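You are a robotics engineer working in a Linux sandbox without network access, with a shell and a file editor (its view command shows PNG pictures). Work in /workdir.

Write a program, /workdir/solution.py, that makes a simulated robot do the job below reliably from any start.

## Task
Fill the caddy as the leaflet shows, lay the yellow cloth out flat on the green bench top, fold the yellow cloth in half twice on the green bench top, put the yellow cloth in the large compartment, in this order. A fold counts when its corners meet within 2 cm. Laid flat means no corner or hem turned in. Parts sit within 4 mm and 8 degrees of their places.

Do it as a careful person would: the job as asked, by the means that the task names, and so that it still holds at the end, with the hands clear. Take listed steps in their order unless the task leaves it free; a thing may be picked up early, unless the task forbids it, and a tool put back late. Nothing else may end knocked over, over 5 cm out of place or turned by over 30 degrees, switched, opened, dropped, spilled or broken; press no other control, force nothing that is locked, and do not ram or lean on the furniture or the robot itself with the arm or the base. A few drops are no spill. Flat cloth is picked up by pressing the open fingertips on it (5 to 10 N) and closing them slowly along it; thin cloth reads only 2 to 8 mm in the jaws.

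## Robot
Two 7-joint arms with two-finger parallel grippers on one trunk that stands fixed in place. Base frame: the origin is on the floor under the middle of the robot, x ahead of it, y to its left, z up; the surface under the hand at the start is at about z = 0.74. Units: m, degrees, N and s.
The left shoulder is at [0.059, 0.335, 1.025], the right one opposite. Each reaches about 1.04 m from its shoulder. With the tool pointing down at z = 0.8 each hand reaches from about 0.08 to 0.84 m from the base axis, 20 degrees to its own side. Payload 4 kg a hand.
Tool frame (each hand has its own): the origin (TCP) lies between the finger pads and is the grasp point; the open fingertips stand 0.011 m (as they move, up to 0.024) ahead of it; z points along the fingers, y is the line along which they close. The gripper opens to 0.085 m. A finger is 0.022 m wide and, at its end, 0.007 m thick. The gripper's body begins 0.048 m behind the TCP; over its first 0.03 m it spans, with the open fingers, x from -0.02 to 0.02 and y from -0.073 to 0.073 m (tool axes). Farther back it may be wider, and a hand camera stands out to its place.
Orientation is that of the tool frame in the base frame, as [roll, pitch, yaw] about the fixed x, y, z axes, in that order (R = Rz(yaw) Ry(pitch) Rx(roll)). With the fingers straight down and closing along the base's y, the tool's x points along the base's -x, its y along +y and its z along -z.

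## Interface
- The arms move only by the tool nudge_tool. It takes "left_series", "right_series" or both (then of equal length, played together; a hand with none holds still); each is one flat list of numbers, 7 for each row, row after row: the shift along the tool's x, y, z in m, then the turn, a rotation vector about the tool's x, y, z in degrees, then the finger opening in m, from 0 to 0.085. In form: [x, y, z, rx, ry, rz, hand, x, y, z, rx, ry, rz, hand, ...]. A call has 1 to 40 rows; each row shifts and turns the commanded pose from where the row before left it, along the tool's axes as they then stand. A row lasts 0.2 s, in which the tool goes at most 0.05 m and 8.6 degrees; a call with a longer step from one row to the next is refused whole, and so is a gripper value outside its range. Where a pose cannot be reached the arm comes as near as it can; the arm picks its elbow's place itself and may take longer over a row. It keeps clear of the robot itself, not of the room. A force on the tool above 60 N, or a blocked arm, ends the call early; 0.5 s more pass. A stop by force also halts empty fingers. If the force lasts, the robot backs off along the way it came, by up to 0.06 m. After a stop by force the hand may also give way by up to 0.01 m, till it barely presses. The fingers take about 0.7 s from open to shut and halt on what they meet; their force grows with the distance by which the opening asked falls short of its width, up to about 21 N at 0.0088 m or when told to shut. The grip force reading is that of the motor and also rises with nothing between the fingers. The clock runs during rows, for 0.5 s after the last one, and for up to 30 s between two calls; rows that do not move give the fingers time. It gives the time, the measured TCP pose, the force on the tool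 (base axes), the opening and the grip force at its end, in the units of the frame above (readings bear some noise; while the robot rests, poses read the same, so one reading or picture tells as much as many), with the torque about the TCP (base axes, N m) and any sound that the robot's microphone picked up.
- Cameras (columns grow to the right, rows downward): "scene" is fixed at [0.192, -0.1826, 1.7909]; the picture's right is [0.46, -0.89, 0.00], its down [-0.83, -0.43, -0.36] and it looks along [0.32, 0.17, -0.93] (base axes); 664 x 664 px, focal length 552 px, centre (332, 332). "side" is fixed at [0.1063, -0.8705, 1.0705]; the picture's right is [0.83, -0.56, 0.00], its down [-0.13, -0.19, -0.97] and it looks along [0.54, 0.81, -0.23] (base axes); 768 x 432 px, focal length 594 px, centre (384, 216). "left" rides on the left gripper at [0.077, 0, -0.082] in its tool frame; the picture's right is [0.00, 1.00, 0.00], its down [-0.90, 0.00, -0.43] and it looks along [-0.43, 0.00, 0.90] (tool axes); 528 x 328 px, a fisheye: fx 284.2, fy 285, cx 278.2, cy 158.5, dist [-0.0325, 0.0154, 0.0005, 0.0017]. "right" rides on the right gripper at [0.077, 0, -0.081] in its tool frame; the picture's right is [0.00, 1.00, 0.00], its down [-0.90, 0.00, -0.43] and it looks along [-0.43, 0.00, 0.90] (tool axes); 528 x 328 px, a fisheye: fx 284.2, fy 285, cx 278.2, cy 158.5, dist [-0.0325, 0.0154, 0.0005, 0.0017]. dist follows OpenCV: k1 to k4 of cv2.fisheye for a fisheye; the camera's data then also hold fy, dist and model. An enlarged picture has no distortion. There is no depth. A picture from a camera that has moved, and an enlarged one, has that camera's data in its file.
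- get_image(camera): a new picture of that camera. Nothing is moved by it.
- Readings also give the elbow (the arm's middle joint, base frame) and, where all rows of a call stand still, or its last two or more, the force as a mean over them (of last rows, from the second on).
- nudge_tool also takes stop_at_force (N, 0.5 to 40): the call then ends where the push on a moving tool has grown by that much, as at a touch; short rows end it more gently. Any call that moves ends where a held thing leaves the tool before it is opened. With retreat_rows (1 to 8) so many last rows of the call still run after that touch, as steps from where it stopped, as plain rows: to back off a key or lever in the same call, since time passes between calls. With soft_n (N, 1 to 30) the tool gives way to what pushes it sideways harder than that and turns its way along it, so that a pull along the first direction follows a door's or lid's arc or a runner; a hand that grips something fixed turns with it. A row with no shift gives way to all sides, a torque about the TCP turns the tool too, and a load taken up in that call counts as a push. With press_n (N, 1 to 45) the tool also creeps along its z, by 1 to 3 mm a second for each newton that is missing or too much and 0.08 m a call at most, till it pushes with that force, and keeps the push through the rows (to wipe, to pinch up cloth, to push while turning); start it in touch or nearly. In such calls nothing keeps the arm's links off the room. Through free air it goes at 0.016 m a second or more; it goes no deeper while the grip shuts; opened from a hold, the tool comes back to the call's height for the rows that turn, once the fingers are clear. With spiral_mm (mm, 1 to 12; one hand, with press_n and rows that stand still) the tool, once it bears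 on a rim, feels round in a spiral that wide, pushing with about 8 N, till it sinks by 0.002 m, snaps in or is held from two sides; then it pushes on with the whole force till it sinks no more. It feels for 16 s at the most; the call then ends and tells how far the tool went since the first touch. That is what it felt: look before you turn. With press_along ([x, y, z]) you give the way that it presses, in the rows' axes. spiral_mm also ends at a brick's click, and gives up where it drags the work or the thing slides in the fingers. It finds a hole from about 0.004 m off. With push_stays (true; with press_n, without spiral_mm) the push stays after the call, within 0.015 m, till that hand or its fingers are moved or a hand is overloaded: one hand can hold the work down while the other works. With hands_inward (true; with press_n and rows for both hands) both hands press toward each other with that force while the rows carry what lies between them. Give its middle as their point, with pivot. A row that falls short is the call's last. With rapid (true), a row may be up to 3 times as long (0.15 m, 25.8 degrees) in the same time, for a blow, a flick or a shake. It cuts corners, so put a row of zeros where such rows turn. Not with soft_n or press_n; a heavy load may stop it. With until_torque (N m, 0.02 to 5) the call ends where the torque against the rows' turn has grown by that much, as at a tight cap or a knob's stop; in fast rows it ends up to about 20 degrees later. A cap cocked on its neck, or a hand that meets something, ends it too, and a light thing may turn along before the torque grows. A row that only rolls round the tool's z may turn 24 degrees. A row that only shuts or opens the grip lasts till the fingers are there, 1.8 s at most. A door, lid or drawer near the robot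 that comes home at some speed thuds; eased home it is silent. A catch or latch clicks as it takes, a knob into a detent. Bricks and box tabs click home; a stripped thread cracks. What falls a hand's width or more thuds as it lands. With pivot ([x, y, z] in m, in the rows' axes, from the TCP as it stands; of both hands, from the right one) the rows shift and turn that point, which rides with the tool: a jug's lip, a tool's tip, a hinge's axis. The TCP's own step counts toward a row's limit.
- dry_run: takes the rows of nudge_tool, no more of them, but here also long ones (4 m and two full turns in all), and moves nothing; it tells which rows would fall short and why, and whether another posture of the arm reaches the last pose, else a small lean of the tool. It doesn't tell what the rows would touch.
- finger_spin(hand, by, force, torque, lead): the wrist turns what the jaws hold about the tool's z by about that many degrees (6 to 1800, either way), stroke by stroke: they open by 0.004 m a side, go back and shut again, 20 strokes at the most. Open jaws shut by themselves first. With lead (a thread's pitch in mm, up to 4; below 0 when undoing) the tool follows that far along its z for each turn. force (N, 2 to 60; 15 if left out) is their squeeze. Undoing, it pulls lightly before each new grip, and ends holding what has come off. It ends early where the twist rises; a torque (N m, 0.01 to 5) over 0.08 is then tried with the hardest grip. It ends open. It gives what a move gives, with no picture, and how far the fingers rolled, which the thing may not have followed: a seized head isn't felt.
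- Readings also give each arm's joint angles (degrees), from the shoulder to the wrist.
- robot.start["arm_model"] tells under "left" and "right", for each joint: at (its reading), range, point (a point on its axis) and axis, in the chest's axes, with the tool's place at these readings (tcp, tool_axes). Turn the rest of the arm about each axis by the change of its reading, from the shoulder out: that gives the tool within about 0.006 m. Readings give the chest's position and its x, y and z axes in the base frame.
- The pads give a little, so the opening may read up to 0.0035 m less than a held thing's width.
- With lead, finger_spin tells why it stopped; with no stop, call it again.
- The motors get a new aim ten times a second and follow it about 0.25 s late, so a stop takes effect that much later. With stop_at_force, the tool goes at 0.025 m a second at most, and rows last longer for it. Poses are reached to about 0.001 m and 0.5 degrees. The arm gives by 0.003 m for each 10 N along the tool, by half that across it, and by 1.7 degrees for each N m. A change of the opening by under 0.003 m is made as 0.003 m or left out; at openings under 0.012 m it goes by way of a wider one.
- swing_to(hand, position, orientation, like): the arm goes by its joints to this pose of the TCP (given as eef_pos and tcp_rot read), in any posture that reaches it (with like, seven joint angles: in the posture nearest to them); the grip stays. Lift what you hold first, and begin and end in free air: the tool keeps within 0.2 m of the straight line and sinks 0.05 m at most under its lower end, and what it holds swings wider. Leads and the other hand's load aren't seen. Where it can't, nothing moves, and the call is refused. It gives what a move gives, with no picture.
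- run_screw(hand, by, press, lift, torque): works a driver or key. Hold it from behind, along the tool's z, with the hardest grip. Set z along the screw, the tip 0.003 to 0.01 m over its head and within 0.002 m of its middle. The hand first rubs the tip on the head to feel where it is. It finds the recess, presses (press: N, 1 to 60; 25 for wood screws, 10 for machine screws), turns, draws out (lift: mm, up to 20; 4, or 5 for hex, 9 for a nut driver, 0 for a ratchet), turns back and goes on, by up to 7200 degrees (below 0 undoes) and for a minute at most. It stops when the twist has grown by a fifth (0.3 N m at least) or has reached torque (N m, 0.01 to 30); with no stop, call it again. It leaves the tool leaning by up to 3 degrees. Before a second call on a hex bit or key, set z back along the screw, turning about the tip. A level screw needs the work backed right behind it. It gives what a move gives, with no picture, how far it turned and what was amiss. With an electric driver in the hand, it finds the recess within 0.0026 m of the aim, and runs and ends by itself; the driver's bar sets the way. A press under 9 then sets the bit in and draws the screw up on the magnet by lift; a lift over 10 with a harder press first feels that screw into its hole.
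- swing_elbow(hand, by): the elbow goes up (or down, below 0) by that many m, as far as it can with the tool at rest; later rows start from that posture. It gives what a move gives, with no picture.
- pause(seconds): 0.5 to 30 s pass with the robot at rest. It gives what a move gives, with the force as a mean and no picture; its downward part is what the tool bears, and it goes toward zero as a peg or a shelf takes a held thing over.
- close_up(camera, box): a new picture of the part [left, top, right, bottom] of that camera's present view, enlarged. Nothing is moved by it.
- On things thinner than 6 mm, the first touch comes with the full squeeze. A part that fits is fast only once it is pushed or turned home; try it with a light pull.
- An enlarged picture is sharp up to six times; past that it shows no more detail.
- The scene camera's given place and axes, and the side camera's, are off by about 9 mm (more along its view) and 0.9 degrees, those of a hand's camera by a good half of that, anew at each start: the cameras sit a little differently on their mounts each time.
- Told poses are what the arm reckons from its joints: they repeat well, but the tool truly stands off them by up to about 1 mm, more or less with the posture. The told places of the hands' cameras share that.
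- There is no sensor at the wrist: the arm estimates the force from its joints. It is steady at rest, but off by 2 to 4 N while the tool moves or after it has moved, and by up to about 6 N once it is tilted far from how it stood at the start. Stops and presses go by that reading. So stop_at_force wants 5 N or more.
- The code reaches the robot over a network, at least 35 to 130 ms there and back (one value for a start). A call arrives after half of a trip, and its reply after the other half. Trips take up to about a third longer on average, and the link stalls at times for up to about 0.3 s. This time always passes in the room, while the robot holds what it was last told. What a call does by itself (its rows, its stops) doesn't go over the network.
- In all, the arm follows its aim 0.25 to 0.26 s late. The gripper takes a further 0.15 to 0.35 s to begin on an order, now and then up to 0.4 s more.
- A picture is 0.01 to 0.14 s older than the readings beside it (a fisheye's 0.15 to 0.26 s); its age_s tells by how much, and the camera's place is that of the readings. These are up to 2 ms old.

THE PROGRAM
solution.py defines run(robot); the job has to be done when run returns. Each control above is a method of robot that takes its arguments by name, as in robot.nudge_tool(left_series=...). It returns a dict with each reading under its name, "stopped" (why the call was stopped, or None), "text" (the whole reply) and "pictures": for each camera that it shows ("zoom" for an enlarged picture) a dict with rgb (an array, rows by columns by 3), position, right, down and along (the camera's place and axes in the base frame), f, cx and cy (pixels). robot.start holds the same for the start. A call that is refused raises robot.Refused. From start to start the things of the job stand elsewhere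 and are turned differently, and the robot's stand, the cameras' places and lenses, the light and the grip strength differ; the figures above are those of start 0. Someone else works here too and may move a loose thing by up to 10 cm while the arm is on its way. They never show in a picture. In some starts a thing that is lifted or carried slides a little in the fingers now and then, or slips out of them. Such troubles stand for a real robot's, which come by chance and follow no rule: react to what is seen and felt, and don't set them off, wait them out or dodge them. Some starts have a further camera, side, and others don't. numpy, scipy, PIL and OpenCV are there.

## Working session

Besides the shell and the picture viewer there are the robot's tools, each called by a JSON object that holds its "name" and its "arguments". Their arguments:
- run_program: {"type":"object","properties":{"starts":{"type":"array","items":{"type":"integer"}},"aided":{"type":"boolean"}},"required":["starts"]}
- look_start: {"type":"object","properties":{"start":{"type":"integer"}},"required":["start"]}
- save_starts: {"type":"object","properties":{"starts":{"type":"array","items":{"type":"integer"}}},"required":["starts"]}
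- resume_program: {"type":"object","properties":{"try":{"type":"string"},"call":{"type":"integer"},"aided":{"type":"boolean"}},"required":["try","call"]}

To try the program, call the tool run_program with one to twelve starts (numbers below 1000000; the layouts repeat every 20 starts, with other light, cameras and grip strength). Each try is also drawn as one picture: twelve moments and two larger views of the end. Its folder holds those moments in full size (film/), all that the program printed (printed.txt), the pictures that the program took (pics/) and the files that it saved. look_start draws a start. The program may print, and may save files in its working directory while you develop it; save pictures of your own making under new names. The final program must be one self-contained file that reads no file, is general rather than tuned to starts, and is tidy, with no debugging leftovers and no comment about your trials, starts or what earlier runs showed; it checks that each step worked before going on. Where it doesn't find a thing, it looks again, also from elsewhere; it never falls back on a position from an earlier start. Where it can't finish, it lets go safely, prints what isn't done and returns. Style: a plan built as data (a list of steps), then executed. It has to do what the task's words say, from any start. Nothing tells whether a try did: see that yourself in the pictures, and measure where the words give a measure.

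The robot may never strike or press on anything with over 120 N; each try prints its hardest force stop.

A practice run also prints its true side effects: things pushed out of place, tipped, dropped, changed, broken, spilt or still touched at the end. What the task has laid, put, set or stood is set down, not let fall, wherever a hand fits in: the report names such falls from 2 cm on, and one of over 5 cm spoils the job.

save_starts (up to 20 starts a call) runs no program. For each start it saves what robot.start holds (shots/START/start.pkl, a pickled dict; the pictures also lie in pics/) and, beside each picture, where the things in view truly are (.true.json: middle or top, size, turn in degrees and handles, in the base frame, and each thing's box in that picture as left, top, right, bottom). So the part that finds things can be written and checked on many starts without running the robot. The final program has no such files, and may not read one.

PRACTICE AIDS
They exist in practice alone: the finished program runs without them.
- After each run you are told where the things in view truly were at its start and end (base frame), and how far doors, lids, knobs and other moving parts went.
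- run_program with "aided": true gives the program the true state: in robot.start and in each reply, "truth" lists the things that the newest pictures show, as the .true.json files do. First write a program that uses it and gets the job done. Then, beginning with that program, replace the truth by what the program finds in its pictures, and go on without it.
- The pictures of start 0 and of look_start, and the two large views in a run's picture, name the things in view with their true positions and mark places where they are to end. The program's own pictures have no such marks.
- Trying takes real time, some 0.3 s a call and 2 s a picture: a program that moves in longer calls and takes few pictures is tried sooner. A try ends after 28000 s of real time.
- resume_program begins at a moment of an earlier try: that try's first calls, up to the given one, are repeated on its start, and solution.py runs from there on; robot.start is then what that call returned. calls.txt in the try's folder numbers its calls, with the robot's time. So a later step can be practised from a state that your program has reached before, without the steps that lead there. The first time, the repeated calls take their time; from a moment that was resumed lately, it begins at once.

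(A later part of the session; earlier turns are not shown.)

```bash
cd /workdir/dev; cat src/50_workplace.py src/60_filling.py src/90_plan.py
```

```text
# ---------------------------------------------------------------- the arms at the bench

CRUISE = BENCH + 0.13


class Workplace:
    """The arms, their cameras and what these have shown of the bench."""

    def __init__(self, robot):
        self.rig = Rig(robot)
        self.arms = list(self.rig.arms.values())
        self.eyes = {arm: Eye(self.rig, arm) for arm in self.arms}
        self.bench = None

    @staticmethod
    def stations(arm, shift=(0.0, 0.0)):
        """Poses from which an arm sees its half of the bench, the inner one first."""
        targets = [at_height(np.add((0.5, arm.sign * y), shift), BENCH) for y in (0.16, 0.5)]
        return [viewing_pose(target, 0.47, arm.sign * 90, -16) for target in targets]

    def reach(self, arm, pose, **options):
        """Takes an empty hand to a pose, by the joints where rows cannot get it there."""
        if any(map(arm.can_run, arm.routes(pose, CRUISE))):
            stopped = self.rig.travel(arm, pose, CRUISE, **options)
        elif (joints := arm.posture(pose, 3)) is None:
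            raise Mishap(f"the {arm.side} arm does not reach {np.round(pose.pos, 3)}")
        else:
            self.rig.go(arm, arm.raised(arm.aim, CRUISE), **options)
            stopped = self.rig.swing(arm, pose, joints)
        if stopped:
            raise Mishap(f"the {arm.side} arm was stopped on its way: {stopped}")

    def park(self, arm):
        home = Pose(arm.around(arm.sign * 47, 0.40, 1.02), arm.sign * 110)
        if length(arm.aim.pos - home.pos) > 0.02:
            self.reach(arm, home, speed=0.24)

    def get_ready(self):
        """Brings the arms into a known posture, calibrates their cameras and finds everything on the bench."""
        views = []
        for arm in self.arms:
            outer = self.stations(arm)[1]
            self.rig.swing(arm, outer, arm.posture(outer))
        for arm, eye in self.eyes.items():
            shots, fingers = [], []
            for pose in self.stations(arm):
                self.reach(arm, pose, opening=WIDE_OPEN, still=3)
                shots.append((eye.picture(), arm.pose, arm.width))
                fingers += eye.finger_pictures()
            eye.calibrate(fingers, [shot[0] for shot in shots])
            views += [eye.view(*shot) for shot in shots]
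        self.bench = Bench(views)
        for arm in self.arms:
            arm.room = self.bench.hand_room

    def survey(self, parts, shift=(0.0, 0.0)):
        """Looks over the whole bench again."""
        views = []
        for arm, eye in self.eyes.items():
            self.park(self.rig.other(arm))
            for pose in self.stations(arm, shift):
                self.reach(arm, pose, opening=WIDE_OPEN, still=3, speed=0.24)
                views.append(eye.look(None))
        self.bench.update(views, parts)
        return views

    def viewpoint(self, arm, target, distance, heading):
        """A pose from which an arm sees a target from above, with about this heading, or None."""
        options = itertools.product((0, 30, -30, 60, -60, 90, -90, 135, -135, 180), (0, -15, 12, 24, 36))
        for turn, pitch in sorted(options, key=lambda option: abs(option[0]) / 6 + abs(option[1] + 5)):
            pose = viewing_pose(target, distance, heading + turn, pitch)
            if arm.posture(pose, 10) is not None:
                return pose
        return None

    def look_at(self, arm, target, distance, heading, box=MIDDLE_BOX):
        pose = self.viewpoint(arm, target, distance, heading)
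        if pose is None:
            raise Trouble(f"the {arm.side} hand cannot get a view of {np.round(target, 2)}")
        self.park(self.rig.other(arm))
        self.reach(arm, pose, opening=WIDE_OPEN, still=3, speed=0.24)
        return self.eyes[arm].look(box)
# ---------------------------------------------------------------- filling the caddy

@dataclass(frozen=True)
class Grasp:
    """How a hand holds a part: pitched about the closing line, and `shift` off its middle toward the camera."""
    arm: Arm
    part: Part
    pitch: float
    shift: float

    def pose(self, spot, foot, roll=0.0):
        """The tool's pose for the part at a Spot that is turned like the hand's heading; `roll` tips it on its side."""
        tips = [-self.shift, 0.0, self.part.tips + 0.008 * abs(toward(self.pitch)[1])]
        upright = with_tips_at(tips, 0.0, lean_toward((1.0, 0.0), self.pitch), self.part.gauge)
        turn = spin(spot.yaw) @ turn_matrix(np.radians([roll, 0.0, 0.0]))
        foot += abs(toward(roll)[1]) * self.part.size[1] / 2
        return Pose.from_axes(at_height(spot.xy, foot) + turn @ upright.pos, turn @ upright.axes)

    def strain(self, spot, roll):
        """The wrist's angle when it stands the part at a Spot, or None if it cannot."""
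        postures = [self.arm.posture(self.pose(spot, BENCH + height, roll)) for height in (0.0, 0.07)]
        return None if any(joints is None for joints in postures) else float(np.degrees(postures[0][6]))

    def least_roll(self, spot, roll):
        """How much of a roll has to stay for the arm to reach a Spot."""
        return next((roll * share for share in (0.0, 0.3, 0.6) if self.strain(spot, roll * share) is not None), roll)

    def solid(self, points):
        """Points of the held part in the tool's frame."""
        pose = self.pose(Spot(np.zeros(2)), 0.0)
        return (points - pose.pos) @ pose.axes


@dataclass(frozen=True)
class Transfer:
    grasp: Grasp
    source: Spot
    goal: Spot
    roll: float
    seats: bool
    cost: float


class Filler:
    """Takes parts from the bench to their places in the caddy."""

    PITCHES = (0, 7, -7, 14, -14, 22, -22)
    RELAY_COST = 10
    GOES = 10

    def __init__(self, place):
        self.place, self.rig, self.bench = place, place.rig, place.bench
        self.seated = []

    def fit(self, part):
        for _ in range(self.GOES):
            try:
                if self.attempt(part):
                    self.seated.append(part)
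                    return
            except Mishap as mishap:
                print(f"{part.name}: {mishap}")
        raise Trouble(f"the {part.name} does not get into its place")

    def attempt(self, part):
        """Moves a part to its seat or to where the other hand can take it; tells whether it is seated."""
        self.find(part)
        transfer = self.plan(part)
        arm = transfer.grasp.arm
        self.examine(arm, part, transfer.source.yaw)
        transfer = self.plan(part)
        if transfer.grasp.arm is not arm:
            return False
        grasp = self.pick(transfer.grasp, transfer.source)
        if not transfer.seats:
            self.set_down(grasp, transfer.goal)
            return False
        seat = self.sight_seat(grasp, transfer)
        if seat is None:
            self.set_down(grasp, transfer.source)
            self.place.survey(self.loose())
            raise Mishap("the caddy is not where it was")
        if not self.insert(grasp, seat, transfer.roll):
            self.rig.go(arm, arm.aim.shifted(0.03 * UP), speed=0.06)
            self.set_down(grasp, transfer.source)
            raise Mishap("it did not go home")
        return True

    def loose(self):
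        return [part for part in PARTS if part not in self.seated]

    # ---- finding

    def find(self, part):
        for shift in ((0.0, 0.0), (-0.06, 0.03)):
            if part not in self.bench.spots:
                self.place.survey(self.loose(), shift)
        if part not in self.bench.spots:
            raise Trouble(f"the {part.name} is not in sight")

    def examine(self, arm, part, heading):
        """Measures from close by where a part stands."""
        for _ in range(3):
            guess = self.bench.spots.pop(part)
            view = self.place.look_at(arm, at_height(guess.xy, BENCH + 0.02), 0.17 + 0.4 * part.size[0], heading)
            spot = self.bench.search([view], part, guess.xy, 0.2, 0.0015)
            if spot is None:
                raise Mishap("it is not where it was")
            fitted, share = fit_part(view, part, spot)
            self.bench.spots[part] = fitted if share > 0.4 else spot
            log('examine',part.name,round(share,2),off(part,fitted),off(part,spot))
            if share > 0.4 and length(spot.xy - guess.xy) < 0.04:
                return
        raise Trouble(f"the {part.name} does not stand as it should")

    # ---- planning

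    def finger_room(self, grasp, spot):
        side = grasp.part.size[1] / 2 + 0.015
        fingers = block((-grasp.shift - 0.011, -grasp.shift + 0.011), (-side - 0.012, -side, side, side + 0.012), [0])
        return float(self.bench.room(spot.place(fingers), but=grasp.part).min())

    def ways(self, grasp, spot, step, rolls=(0,)):
        """The turns of a Spot, `step` apart, at which a grasp works, each with its roll and its wrist angle."""
        turned = [replace(spot, yaw=spot.yaw + turn) for turn in range(0, 360, step)]
        return [(way, roll, strain) for way in turned for roll in rolls
                if (strain := grasp.strain(way, roll)) is not None]

    def transfer(self, arm, part, source, goal, seats):
        """The easiest way for an arm to take a part from one Spot to another, or None."""
        step = 30 if part.round else 180
        shifts = (0.035, 0.06) if part is DIVIDER else (0.0,) if part.round else (0.0, 0.03)
        rolls = (0,) if not seats else (12, -12) if part is DIVIDER else (6, -6, 9, -9)
        best = None
        for pitch, shift in itertools.product(self.PITCHES, shifts):
            grasp, base = Grasp(arm, part, pitch, shift), abs(pitch) + 150 * (shift - shifts[0])
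            goals = self.ways(grasp, goal, 180 if seats else step, rolls) if not best or base < best.cost else []
            goals = [(end, roll, last, abs(grasp.least_roll(end, roll))) for end, roll, last in goals]
            for start, _, first in self.ways(grasp, source, step) if goals else []:
                cramped = 1200 * np.clip(0.012 - self.finger_room(grasp, start), 0.0, 0.03)
                for end, roll, last, slant in goals:
                    cost = base + cramped + abs(roll) / 10 + slant * (30 if part is DIVIDER else 2.5)
                    cost += (abs(first - last) + abs(first) / 2) / 100
                    if not best or cost < best.cost:
                        best = Transfer(grasp, start, end, roll, seats, cost)
        return best

    def free_spots(self, part):
        """Spots on the open bench with room for a part and for fingers, those between the arms first."""
        near = np.array([0.48, 0.0])
        grid = block(np.arange(-0.3, 0.31, 0.03), np.arange(-0.39, 0.4, 0.03), [0.0])[:, :2] + near
        outline = block(np.linspace(-0.5, 0.5, 7) * part.size[0], np.array([-0.5, 0.5]) * part.size[1], [0.0])
        spots = []
        for yaw in (0,) if part.round else (0, 45, 90, 135):
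            points = grid[:, None] + Spot(np.zeros(2), yaw).place(outline[:, :2])
            room = np.minimum(self.bench.room(points, but=part), self.bench.inset(points)).min(1)
            spots += [(length(xy - near) - 4 * min(gap, 0.06), Spot(xy, yaw)) for xy, gap in zip(grid, room) if gap > 0.03]
        return [spot for _, spot in sorted(spots, key=lambda pair: pair[0])]

    def plan(self, part):
        """A Transfer to the part's seat, or else to a Spot from which one is possible."""
        source, seat = self.bench.spots[part], part.seat_in(self.bench.caddy)
        arms = sorted(self.place.arms, key=lambda arm: length(arm.shoulder[:2] - seat.xy))
        options = [way for arm in arms if (way := self.transfer(arm, part, source, seat, True))]
        if all(way.cost > self.RELAY_COST for way in options):
            relays = (self.relay(arms, part, source, spot, seat) for spot in self.free_spots(part)[:40])
            options += itertools.islice(filter(None, relays), 3)
        if not options:
            raise Trouble(f"no hand can bring the {part.name} to its place")
        return min(options, key=lambda way: way.cost)

    def relay(self, arms, part, source, spot, seat):
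        """The first of two Transfers that seat a part by way of a Spot, with the cost of both, or None."""
        second = self.transfer(arms[0], part, spot, seat, True)
        firsts = [way for arm in arms if second and (way := self.transfer(arm, part, source, spot, False))]
        first = min(firsts, key=lambda way: way.cost, default=None)
        return first and replace(first, cost=first.cost + second.cost + self.RELAY_COST)

    # ---- handling

    def holds(self, grasp):
        return abs(grasp.arm.width - grasp.part.gauge) < 0.0025 + 0.06 * grasp.part.gauge

    def let_go(self, arm):
        self.rig.grip({arm: arm.width + 0.007}, 2)
        self.rig.go(arm, arm.aim.shifted(np.clip(BENCH + 0.08 - arm.aim.pos[2], 0.005, 0.045) * UP), speed=0.12)

    def pick(self, grasp, spot):
        """Grips a part where it stands; returns the grasp as it turned out."""
        arm, part, pose = grasp.arm, grasp.part, grasp.pose(spot, BENCH)
        spare = np.clip(2 * self.finger_room(grasp, spot) + 0.02, 0.012, 0.03)
        above = pose.shifted((part.size[2] - part.tips + 0.015) * UP)
        self.place.reach(arm, above, opening=part.size[1] + spare, still=3)
        found, share = fit_part(self.place.eyes[arm].look(), part, spot, (20, 10, 4))
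        log('pre',part.name,round(share,2),(spot.local(found.xy)*1000).round(1),off(part,found))
        if share < 0.35 or length(found.xy - spot.xy) > 0.006:
            raise Mishap("it is not where it was")
        blocked = self.rig.feel(arm, pose, pose.pos[2])
        if not blocked or arm.pose.pos[2] < pose.pos[2] + 0.003:
            self.rig.trim(arm, pose)
            if self.clasp(grasp):
                hand = Spot(spot.xy + (arm.pose.pos - pose.pos)[:2], spot.yaw)
                found, share = fit_part(self.place.eyes[arm].look(), part, hand, (14, 8, 4))
                log('picked',part.name,arm.side,grasp.pitch,arm.width,round(share,2),(hand.local(found.xy)*1000).round(1),off(part,found))
                del self.bench.spots[part]
                return replace(grasp, shift=grasp.shift + (hand.local(found.xy)[0] if share > 0.4 else 0.0))
        self.let_go(arm)
        raise Mishap("the fingers did not get hold of it")

    def clasp(self, grasp):
        self.rig.grip({grasp.arm: grasp.part.size[1]}, 2)
        self.rig.grip({grasp.arm: 0.0})
        return self.holds(grasp)

    def check_hold(self, grasp):
        if not self.holds(grasp):
            log('LOST',grasp.arm.width); show(grasp.arm); self.rig.robot.get_image(camera='scene'); log(tr(grasp.part))
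            self.let_go(grasp.arm)
            raise Mishap("it slipped out of the fingers")

    def carry(self, grasp, spot, roll=0.0):
        """Carries the held part to just over a Spot."""
        arm = grasp.arm
        line = np.linspace(arm.aim.pos[:2], spot.xy, 20)
        height = 0.085 if self.bench.cloth.gap(line).min() < grasp.part.size[0] / 2 + 0.04 else 0.056
        goal = grasp.pose(spot, BENCH + 0.056, roll)
        level = grasp.pose(spot, BENCH + 0.056, grasp.least_roll(spot, roll))
        if not self.rig.travel(arm, level, level.pos[2] + height - 0.056, speed=0.12) or self.holds(grasp):
            self.rig.go(arm, goal, speed=0.12, still=2)
        self.check_hold(grasp)

    def set_down(self, grasp, spot):
        arm, pose = grasp.arm, grasp.pose(spot, BENCH)
        self.carry(grasp, spot)
        self.rig.feel(arm, pose.shifted(-0.002 * UP), pose.pos[2])
        self.rig.bear_down(arm, [arm.aim] * 5, 6)
        log('set',grasp.part.name,round((arm.pose.pos[2]-pose.pos[2])*1000,1))
        self.let_go(arm)
        self.bench.spots[grasp.part] = spot

    def sight_seat(self, grasp, transfer):
        """Carries the part over its seat and looks at the caddy; returns the seat as it lies now, or None."""
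        arm, views = grasp.arm, []
        self.carry(grasp, transfer.goal, transfer.roll)
        over = arm.aim
        for pose in (over.shifted(at_height(shift * toward(over.heading), 0.0)) for shift in (0.0, 0.04, -0.04)):
            if views and not arm.can_run([pose]):
                continue
            if views:
                self.rig.go(arm, pose, speed=0.1, still=2)
            views.append(self.place.eyes[arm].look(None, [grasp.solid(grasp.part.shape[0])]))
            caddy = fit_caddy(views, self.bench.caddy, (16, 8, 6, 3, 2))
            log('hover',caddy and offc(caddy), 'in hand',inhand(grasp),transfer.roll,grasp.least_roll(transfer.goal,transfer.roll))
            if caddy is not None:
                self.bench.caddy, seat = caddy, grasp.part.seat_in(caddy)
                return replace(seat, yaw=transfer.goal.yaw + wrap(seat.yaw - transfer.goal.yaw, 180))
        return None

    def insert(self, grasp, seat, roll):
        """Dips the part's low edge into the seat, slides it against the seat's side and rights it there.

        Returns whether it is home; if not, it is in the hand.
        """
        arm, part = grasp.arm, grasp.part
        side, last = np.sign(roll), grasp.least_roll(seat, roll)
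        home = grasp.pose(seat, CADDY_FLOOR, last)

        def pose(x, y, tilt, foot):
            return grasp.pose(replace(seat, xy=seat.place([x, side * y])), foot, tilt)

        sweep = 0.0 if part.round else 0.0025
        entry = pose(sweep, 0.0025, roll, CADDY_FLOOR)
        self.rig.go(arm, entry.at(arm.aim.pos[2]), speed=0.05)
        self.rig.feel(arm, entry.shifted((part.rim - 0.004) * UP), entry.pos[2] + part.rim)
        foot = CADDY_FLOOR + arm.pose.pos[2] - entry.pos[2]
        rows = (0, 2, 7, 9, 15, 21, 24, 30)
        course = np.array([(sweep, 0.0025, roll), (sweep, 0.0025, roll), (-sweep, 0.0025, roll), (0, 0.0025, roll),
                           (0, -0.0028, roll), (0, -0.002, last), (0, 0, last), (0, 0, last)])
        steps = np.array([np.interp(range(rows[-1]), rows, values) for values in course.T]).T
        self.rig.bear_down(arm, [pose(*step, foot) for step in steps], 6)
        if arm.pose.pos[2] > home.pos[2] + 0.0015:
            self.rig.bear_down(arm, [arm.aim] * 8, 9)
        log('foot',round((foot-CADDY_FLOOR)*1000,1),'left',round((arm.pose.pos[2]-home.pos[2])*1000,1),arm.force,inhand(grasp))
        self.check_hold(grasp)
        if arm.pose.pos[2] > home.pos[2] + 0.009:
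            return False
        rise = self.feel_top(grasp, home)
        self.rig.robot.get_image(camera=arm.side)
        t=tr(part); c=truth('wooden caddy'); log('SEATED',part.name,'rise',round(rise*1000,1),t and ((Spot(np.array(c['centre'][:2]),c['yaw']).local(t['centre'])-part.seat[:2])*1000).round(1),t and round((t['centre'][2]-part.size[2]/2-CADDY_FLOOR)*1000),t and t.get('tilt'),'caddy',offc(self.bench.caddy))
        if abs(rise) < 0.0025:
            return True
        self.rig.grip({arm: part.size[1] + 0.012})
        self.rig.feel(arm, home.shifted(rise * UP), home.pos[2] + rise)
        self.clasp(grasp)
        self.check_hold(grasp)
        return False

    def feel_top(self, grasp, home):
        """Lets go and taps the part's top with the shut fingers; returns how far above its place that is."""
        arm, part = grasp.arm, grasp.part
        tap = home.shifted((part.size[2] - part.tips + fingertip(0.0) - fingertip(part.gauge)) * UP)
        self.rig.grip({arm: arm.width + 0.007}, 2)
        self.rig.go(arm, tap.shifted(0.018 * UP), speed=0.08)
        self.rig.grip({arm: 0.0})
        self.rig.feel(arm, tap.shifted(-0.005 * UP), tap.pos[2])
        rise = arm.pose.pos[2] - tap.pos[2]
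        self.rig.go(arm, tap.shifted(0.02 * UP), speed=0.08)
        return rise
# ---------------------------------------------------------------- the plan

class Job:
    """The robot at its bench, with the helpers that the steps of the plan call on."""

    def __init__(self, robot):
        self.place = Workplace(robot)

    @cached_property
    def filler(self):
        return Filler(self.place)

    @cached_property
    def folder(self):
        return Folder(self.place)


@dataclass(frozen=True)
class Step:
    name: str
    act: Callable
    goes: int = 1           # how often it is tried in a row


LAY_FLAT = Step("lay the cloth out flat", lambda job: job.folder.spread())
PLAN = [
    Step("look over the bench", lambda job: job.place.get_ready()),
    *(Step(f"put the {part.name} in its place", lambda job, part=part: job.filler.fit(part)) for part in PARTS),
    LAY_FLAT,
    Step("fold the cloth in half", lambda job: job.folder.fold(layers=1), goes=4),
    Step("fold the cloth in half again", lambda job: job.folder.fold(layers=2), goes=4),
    Step("put the cloth in the large compartment", lambda job: job.folder.stow(), goes=6),
    Step("take the hands clear", lambda job: [job.place.park(arm) for arm in job.place.arms]),
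]
FRESH_STARTS = 1


def carry_out(job, step):
    for _ in range(step.goes):
        try:
            return step.act(job)
        except Mishap as mishap:
            print(f"{step.name}: {mishap}")
            log('MISHAP',step.name,mishap)
    raise Trouble("it went amiss time and again")


def run(robot):
    robot=Spy(robot)
    job, index, fresh_starts = Job(robot), 0, 0
    try:
        while index < len(PLAN):
            try:
                log('STEP',PLAN[index].name,robot.n)
                carry_out(job, PLAN[index])
                index += 1
            except Spoilt as reason:
                print(f"{PLAN[index].name}: {reason}")
                log('SPOILT',reason)
                fresh_starts += 1
                if fresh_starts > FRESH_STARTS:
                    raise Trouble("the cloth came out wrong time and again") from reason
                index = PLAN.index(LAY_FLAT)
        log('DONE')
    except (Trouble, robot.Refused) as trouble:
        log('TROUBLE',trouble)
        print(f"Stopped: {trouble}. Not done: " + "; ".join(step.name for step in PLAN[index:]))
    except Exception:
        import traceback; log(traceback.format_exc())
    finally: save_shots()
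```

```bash
cd /workdir/dev; cat src/70_sheet.py src/75_holds.py
```

```text
# ---------------------------------------------------------------- the cloth as it is seen

CLOTH_SIDE = 0.293
STEP = 0.001


@dataclass(frozen=True)
class Corner:
    """A point of the outline; `trust` runs from 0 for a blunt bend to 1 for a crisp right angle."""
    index: int
    tip: np.ndarray
    inward: np.ndarray
    angle: float
    trust: float


@dataclass(frozen=True)
class Lack:
    """A point that the cloth should reach and does not, by `depth`; `inward` leads from it to the cloth."""
    point: np.ndarray
    inward: np.ndarray
    depth: float


class Sheet:
    """The cloth's outline, as points one STEP apart that run anticlockwise."""

    def __init__(self, chart, line):
        self.chart = chart
        line = ndimage.gaussian_filter1d(line, 1.2, axis=0, mode="wrap")
        line = line if np.sum(cross2(line, np.roll(line, -1, 0))) > 0 else line[::-1]
        run = np.concatenate([[0.0], np.cumsum(length(np.diff(line, axis=0)))])
        self.line = np.stack([np.interp(np.arange(0, run[-1], STEP), run, values) for values in line.T], -1)
        self.patch = Patch(chart, chart.filled(self.line))
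        self.cover = area(self.line) / CLOTH_SIDE ** 2
        centre, size, yaw = cv2.minAreaRect(np.float32(self.line))
        self.spot = Spot(np.array(centre), yaw if size[0] >= size[1] else yaw + 90)
        self.size = np.array([max(size), min(size)])
        self.unseen = self.line[chart.read(chart.gaps(~chart.seen), self.line) < 0.003]
        self.corners = self.find_corners()

    def stretch(self, index, first, last):
        """The points from `first` to `last` metres along the outline, counted from an index."""
        steps = np.linspace(first, last, int(abs(last - first) / STEP) + 1) / STEP
        return self.line[(index + np.int32(np.round(steps))) % len(self.line)]

    def angles(self, reach):
        """The inner angle at each point, taken this far to both sides."""
        ahead, behind = (np.roll(self.line, way * int(reach / STEP), 0) - self.line for way in (-1, 1))
        return np.degrees(np.arctan2(cross2(ahead, behind), np.sum(ahead * behind, -1))) % 360

    def find_corners(self):
        near, far = self.angles(0.009), self.angles(0.028)
        sharp = near + far
        peaks = np.flatnonzero((sharp == ndimage.minimum_filter1d(sharp, 41, mode="wrap")) & (far < 145))
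        corners = []
        for index in peaks:
            sides = [self.stretch(index, way * 0.004, way * 0.03) for way in (1, -1)]
            inward = unit(sum(unit(side[-1] - side[0]) for side in sides))
            trust = np.exp(-0.5 * (((far[index] - 93) / 16) ** 2 + ((near[index] - 100) / 20) ** 2))
            corners.append(Corner(index, self.line[index] - 0.0015 * inward, inward, far[index], float(trust)))
        return corners

    def straight(self, corner, way):
        """How far the outline runs on from a corner before it bends off."""
        points = self.stretch(corner.index, 0.0, way * 1.1 * CLOTH_SIDE)
        onward = np.sum(unit(points[35:-20] - points[0]) * unit(points[55:] - points[35:-20]), -1)
        return STEP * (45 + np.argmax(np.append(onward < 0.9, True)))

    def hem_point(self, corner, way, run):
        """A point of the hem this far from a corner, and the way into the cloth there."""
        edge = self.stretch(corner.index, way * (run - 0.015), way * (run + 0.005))
        return edge[-6], way * across(unit(edge[-1] - edge[0]))

    def fitted(self, size):
        """The Spot of the rectangle of this size that holds the outline and follows most of it."""
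        def misses(x):
            gaps = spot_of(x).gap(self.line[::3], size)
            return np.where(gaps > 0, 2 * gaps, gaps)
        start = [*self.spot.xy, np.radians(self.spot.yaw)]
        return spot_of(least_squares(misses, start, loss="soft_l1", f_scale=0.002, x_scale=0.01).x)

    def lacks(self, size):
        """Where the outline falls short of a rectangle's of this size, the worst place first."""
        tips = self.fitted(size).place(np.multiply(size, [(-0.5, -0.5), (0.5, -0.5), (0.5, 0.5), (-0.5, 0.5)]))
        sides = list(zip(tips, np.roll(tips, -1, 0)))
        points = np.vstack([np.linspace(start, end, 20, endpoint=False) for start, end in sides])
        inwards = [toward(bearing(end - start) + (90 if k else 45)) for start, end in sides for k in range(20)]
        depths, nearest = cKDTree(self.line).query(points)
        depths *= self.patch.gap(points) > 0
        lacks = []
        for k in np.argsort(-depths - 0.003 * (np.arange(80) % 20 == 0)):
            if all(length(points[k] - lack.point) > 0.1 for lack in lacks):
                inward = unit(self.line[nearest[k]] - points[k] + 0.008 * inwards[k])
                lacks.append(Lack(points[k], inward, float(depths[k])))
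        return lacks
# ---------------------------------------------------------------- holding and laying cloth

NIP_DEPTH = 0.034


def nod(angle):
    return turn_matrix(np.radians([0.0, angle, 0.0]))


@dataclass(frozen=True)
class Nip:
    """Where cloth is pinched up: the fingers meet at `point`, closing along `inward`, toward the cloth's body.

    With `still` at 1 the inner finger rests and the outer one goes the whole `span`; at 0 both go alike.
    In the air `inward` is turned by `slant` from the way that the cloth hangs.
    """
    point: np.ndarray
    inward: np.ndarray
    slant: float = 0.0
    span: float = 0.044
    still: float = 1.0
    wad: tuple = (0.0009, 0.025)    # the openings that tell of a good hold
    floor: float = 0.0              # height of what the cloth lies on

    @staticmethod
    def at_corner(corner, slant=0.0):
        return Nip(corner.tip + NIP_DEPTH * corner.inward, corner.inward, slant)

    @staticmethod
    def at_hem(edge, inward):
        return Nip(edge + 0.056 * inward, inward)


@dataclass(frozen=True)
class Hold:
    """A hand at a Nip; `facing` (1 or -1) picks the side that its camera is on, `pitch` leans it that way."""
    arm: Arm
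    nip: Nip
    facing: int
    pitch: float

    def pose(self, point, height, turn, opening):
        axes = turn @ spin(90 * self.facing) @ nod(self.pitch) @ FINGERS_DOWN
        height += 0.008 * abs(toward(self.pitch)[1])
        return Pose.from_axes(at_height(point, BENCH + height) - fingertip(opening) * axes[:, 2], axes)

    def on_bench(self, height, opening=0.0, roll=0.0):
        nip = self.nip
        point = nip.point - nip.inward * nip.still * opening / 2
        return self.pose(point, nip.floor + height, spin(bearing(nip.inward)) @ nod(-roll), opening)

    def in_lane(self, lane, offset, stage, face, opening=0.0):
        back, aside, height, sag, roll = stage
        turn = spin(lane.yaw) @ nod(sag) @ spin(face * self.nip.slant) @ nod(-roll) @ spin(90 - 90 * face)
        return self.pose(lane.place([back, aside + face * offset]), height, turn, opening)


@dataclass(frozen=True)
class Lay:
    """How hanging cloth is laid in a lane, a Spot at the hands' last place that points along the trailing cloth."""
    hang: float             # length of what hangs from the fingers
    width: float
    run: float              # how far the hands go while they come down
    roll: float             # how far the fingers lean in the end
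    low: float              # their height then
    skim: float = 0.0       # a shallow stretch before that, in which the hem meets the bench without buckling
    brush: float = 0.0      # how far aside the skim begins; that strokes out the corner on this side
    sway: float = 0.0       # a last drag to one side and back, which draws out pleats
    face: int = 1           # -1 lays it other face up, so that the creases of the pinch curl up and can be wiped out
    floor: float = 0.0      # height of what it is laid on
    clear: float = 0.02     # height at which its hem is carried

    @property
    def course(self):
        """Stages: distance back along the lane, distance aside, height, slope of the cloth, lean of the fingers on it."""
        last, top, low = 0.6 * self.sway, self.floor + self.hang, self.floor + self.low
        stages = [(last + self.run + self.skim, self.brush, top + 0.014, 65, 90)]
        stages += [(last + self.run, 0, top - 0.02, 58, 86)] if self.skim else []
        stages += [(last + 0.46 * self.run, 0, top - self.hang / 2, 40, 57 + self.roll / 2), (last, 0, low, 0, self.roll)]
        return stages + [(share * last, aside * self.sway, low, 0, self.roll)
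                         for share, aside in ((0.67, 0.7), (0.25, -0.7), (0, 0)) if self.sway]

    @property
    def head(self):
        return *self.course[0][:2], self.hang + self.clear, 65, 90

    @property
    def parting(self):
        back = 0.0008 * self.roll
        return [(-back, 0, self.floor + 0.045, 0, self.roll), (-back - 0.005, 0, 0.11, 0, self.roll / 2)]

    def ground(self):
        """Points round where the cloth will rest, and round all that it and the hands sweep."""
        def rim(front, back, half, aside):
            share = np.linspace(0, 1, 7)
            return np.array([(front + s * (back - front), y + aside * s ** 2) for s in share for y in (-half, half)]
                            + [(x, y + half * (2 * s - 1)) for s in share[1:-1] for x, y in ((front, 0), (back, aside))])
        return (rim(-0.04, self.hang, self.width / 2, 0.0),
                rim(-0.04 - 0.002 * self.roll, self.head[0], self.width / 2 + 0.7 * self.sway, self.brush))


@dataclass(frozen=True)
class Move:
    """Cloth taken up by one or two Holds `gap` apart, the first on the left as seen along it, and laid in a lane."""
    holds: tuple
    gap: float
    lay: Lay
    lane: Spot

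    def poses(self, stage, opening=0.0):
        return {hold.arm: hold.in_lane(self.lane, side * self.gap / 2, stage, self.lay.face, opening)
                for hold, side in zip(self.holds, (1, -1))}

    def rising(self):
        """Poses from the pinch up to the head of the lane."""
        lay, nips = self.lay, [hold.nip for hold in self.holds]
        first, last = np.mean([nip.point for nip in nips], 0), self.lane.place(lay.head[:2])
        yaw = bearing(-across(nips[0].point - nips[1].point) if len(nips) > 1 else nips[0].inward)
        walled = lay.floor or nips[0].floor
        share = min(0.5, 0.06 / length(last - first)) if walled else 0.5
        midway = Spot(first + share * (last - first), yaw + share * wrap(self.lane.yaw + 90 - 90 * lay.face - yaw))
        hanging = replace(self, lane=midway, lay=replace(lay, face=1))
        return [{hold.arm: hold.on_bench(0.05) for hold in self.holds},
                hanging.poses((0, 0, (1.0 if walled else 0.85) * lay.hang + lay.clear, 70, 75)), self.poses(lay.head)]

    def keys(self):
        return self.rising() + [self.poses(stage) for stage in self.lay.course[1:] + self.lay.parting]


def arms_gap(postures):
    """The least distance between two arms' forearms and hands, given {arm: joints}."""
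    bodies = []
    for arm, joints in postures.items():
        tip, axes, points, _ = arm.forward(joints)
        wrist = tip - arm.links[2] * axes[:, 2]
        centres = np.vstack([tip + HAND_BALLS[:, :3] @ axes.T, np.linspace(wrist, points[3], 6)])
        bodies.append((centres, np.concatenate([HAND_BALLS[:, 3], np.full(6, 0.08)])))
    (ones, radii), (others, more) = bodies
    return float(np.min(length(ones[:, None] - others) - radii[:, None] - more))


class Planner:
    """Finds hands and lanes for cloth."""

    PITCHES = (0, 10, -10, 20, -20)

    def __init__(self, place):
        self.place, self.bench = place, place.bench

    def room(self, points):
        return self.bench.room(points, but=self.bench.cloth)

    def holds(self, arm, nip):
        """The Holds that an arm can take at a Nip, with their postures, the plainest first."""
        fingers = nip.point + np.outer([-nip.span * (1 + nip.still) / 2, nip.span * (1 - nip.still) / 2], nip.inward)
        room = self.bench.compartment_room(fingers) if nip.floor else self.room(fingers)
        if min(room.min() - 0.02, self.bench.inset(fingers).min() - 0.005) < 0:
            return []
        holds = (Hold(arm, nip, facing, pitch) for pitch in self.PITCHES for facing in (1, -1))
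        return [(hold, joints) for hold in holds if (joints := arm.posture(hold.on_bench(0.0))) is not None
                and arm.posture(hold.on_bench(0.06, nip.span)) is not None]

    def crews(self, nips):
        """Ways to share Nips out among the hands: each a list of (Hold, posture), the plainest first."""
        crews = []
        for arms in itertools.permutations(self.place.arms, len(nips)):
            if arms[0].sign * (nips[0].point - nips[-1].point)[1] < 0:
                continue
            for crew in itertools.product(*(self.holds(arm, nip) for arm, nip in zip(arms, nips))):
                gap = arms_gap({hold.arm: joints for hold, joints in crew}) if len(crew) > 1 else 1.0
                if gap > 0.015:
                    twist = sum(abs(np.degrees(joints[6])) for _, joints in crew)
                    crews.append((sum(abs(hold.pitch) for hold, _ in crew) + twist / 40 - 200 * min(gap, 0.05), crew))
        return [crew for _, crew in sorted(crews, key=lambda pair: pair[0])]

    def lanes(self, holds, gap, lay, home):
        """Lanes with room for a Lay, within the arms' reach and near `home`, the best first, each with its cost."""
        grid = block(np.arange(0.2, 0.86, 0.02), np.arange(-0.4, 0.66, 0.03), [0.0])[:, :2]
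        if len(holds) > 1:
            yaws = [(turn + 90 - 90 * holds[0].arm.sign * lay.face, abs(turn) / 500) for turn in range(-48, 49, 12)]
        else:
            yaws = [(bearing(lay.face * holds[0].nip.inward) + turn, abs(turn) / 3000) for turn in range(-180, 180, 15)]
        rest, sweep = lay.ground()
        lanes = []
        for yaw, cost in yaws:
            turned = Move(holds, gap, lay, Spot(np.zeros(2), yaw))
            resting, swept = (grid[:, None] + turned.lane.place(points) for points in (rest, sweep))
            room = np.minimum(self.room(swept).min(1), self.bench.inset(resting).min(1))
            spare = np.min([arm.spare_reach(at_height(grid, 0.0) + pose.pos - arm.links[2] * pose.axes[:, 2])
                            for stage in lay.course + lay.parting for arm, pose in turned.poses(stage).items()], 0)
            cost += length(resting.mean(1) - home) + 4 * np.maximum(0.04 - room, 0) + 4 * np.maximum(0.04 - spare, 0)
            lanes += [(cost[k], Spot(grid[k], yaw)) for k in np.flatnonzero((room > 0.005) & (spare > 0.01))]
        lanes.sort(key=lambda pair: pair[0])
        return lanes[:8] + lanes[8:200:12]

    def feasible(self, move, crew):
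        state = {hold.arm: (hold.on_bench(0.0), joints) for hold, joints in crew}
        for poses in move.keys():
            for arm, goal in poses.items():
                state[arm] = arm.wind(state[arm][1], state[arm][0], goal, short=True)
                if state[arm][0] is None or arm.posture(goal, 5) is None:
                    return False
            if len(crew) > 1 and arms_gap({arm: joints for arm, (_, joints) in state.items()}) < 0.0:
                return False
        return True

    def move(self, nips, gap, lay, home=None, lanes=None):
        """The best Move for these Nips, toward `home` or into one of the lanes given with their costs, or None."""
        options = []
        for rank, crew in enumerate(self.crews(nips)[:20 if lanes else 6]):
            holds = tuple(hold for hold, _ in crew)
            options += [(cost + 0.03 * rank, Move(holds, gap, lay, lane), crew)
                        for cost, lane in lanes or self.lanes(holds, gap, lay, home)]
        options.sort(key=lambda option: option[0])
        return next((move for _, move, crew in options if self.feasible(move, crew)), None)
```

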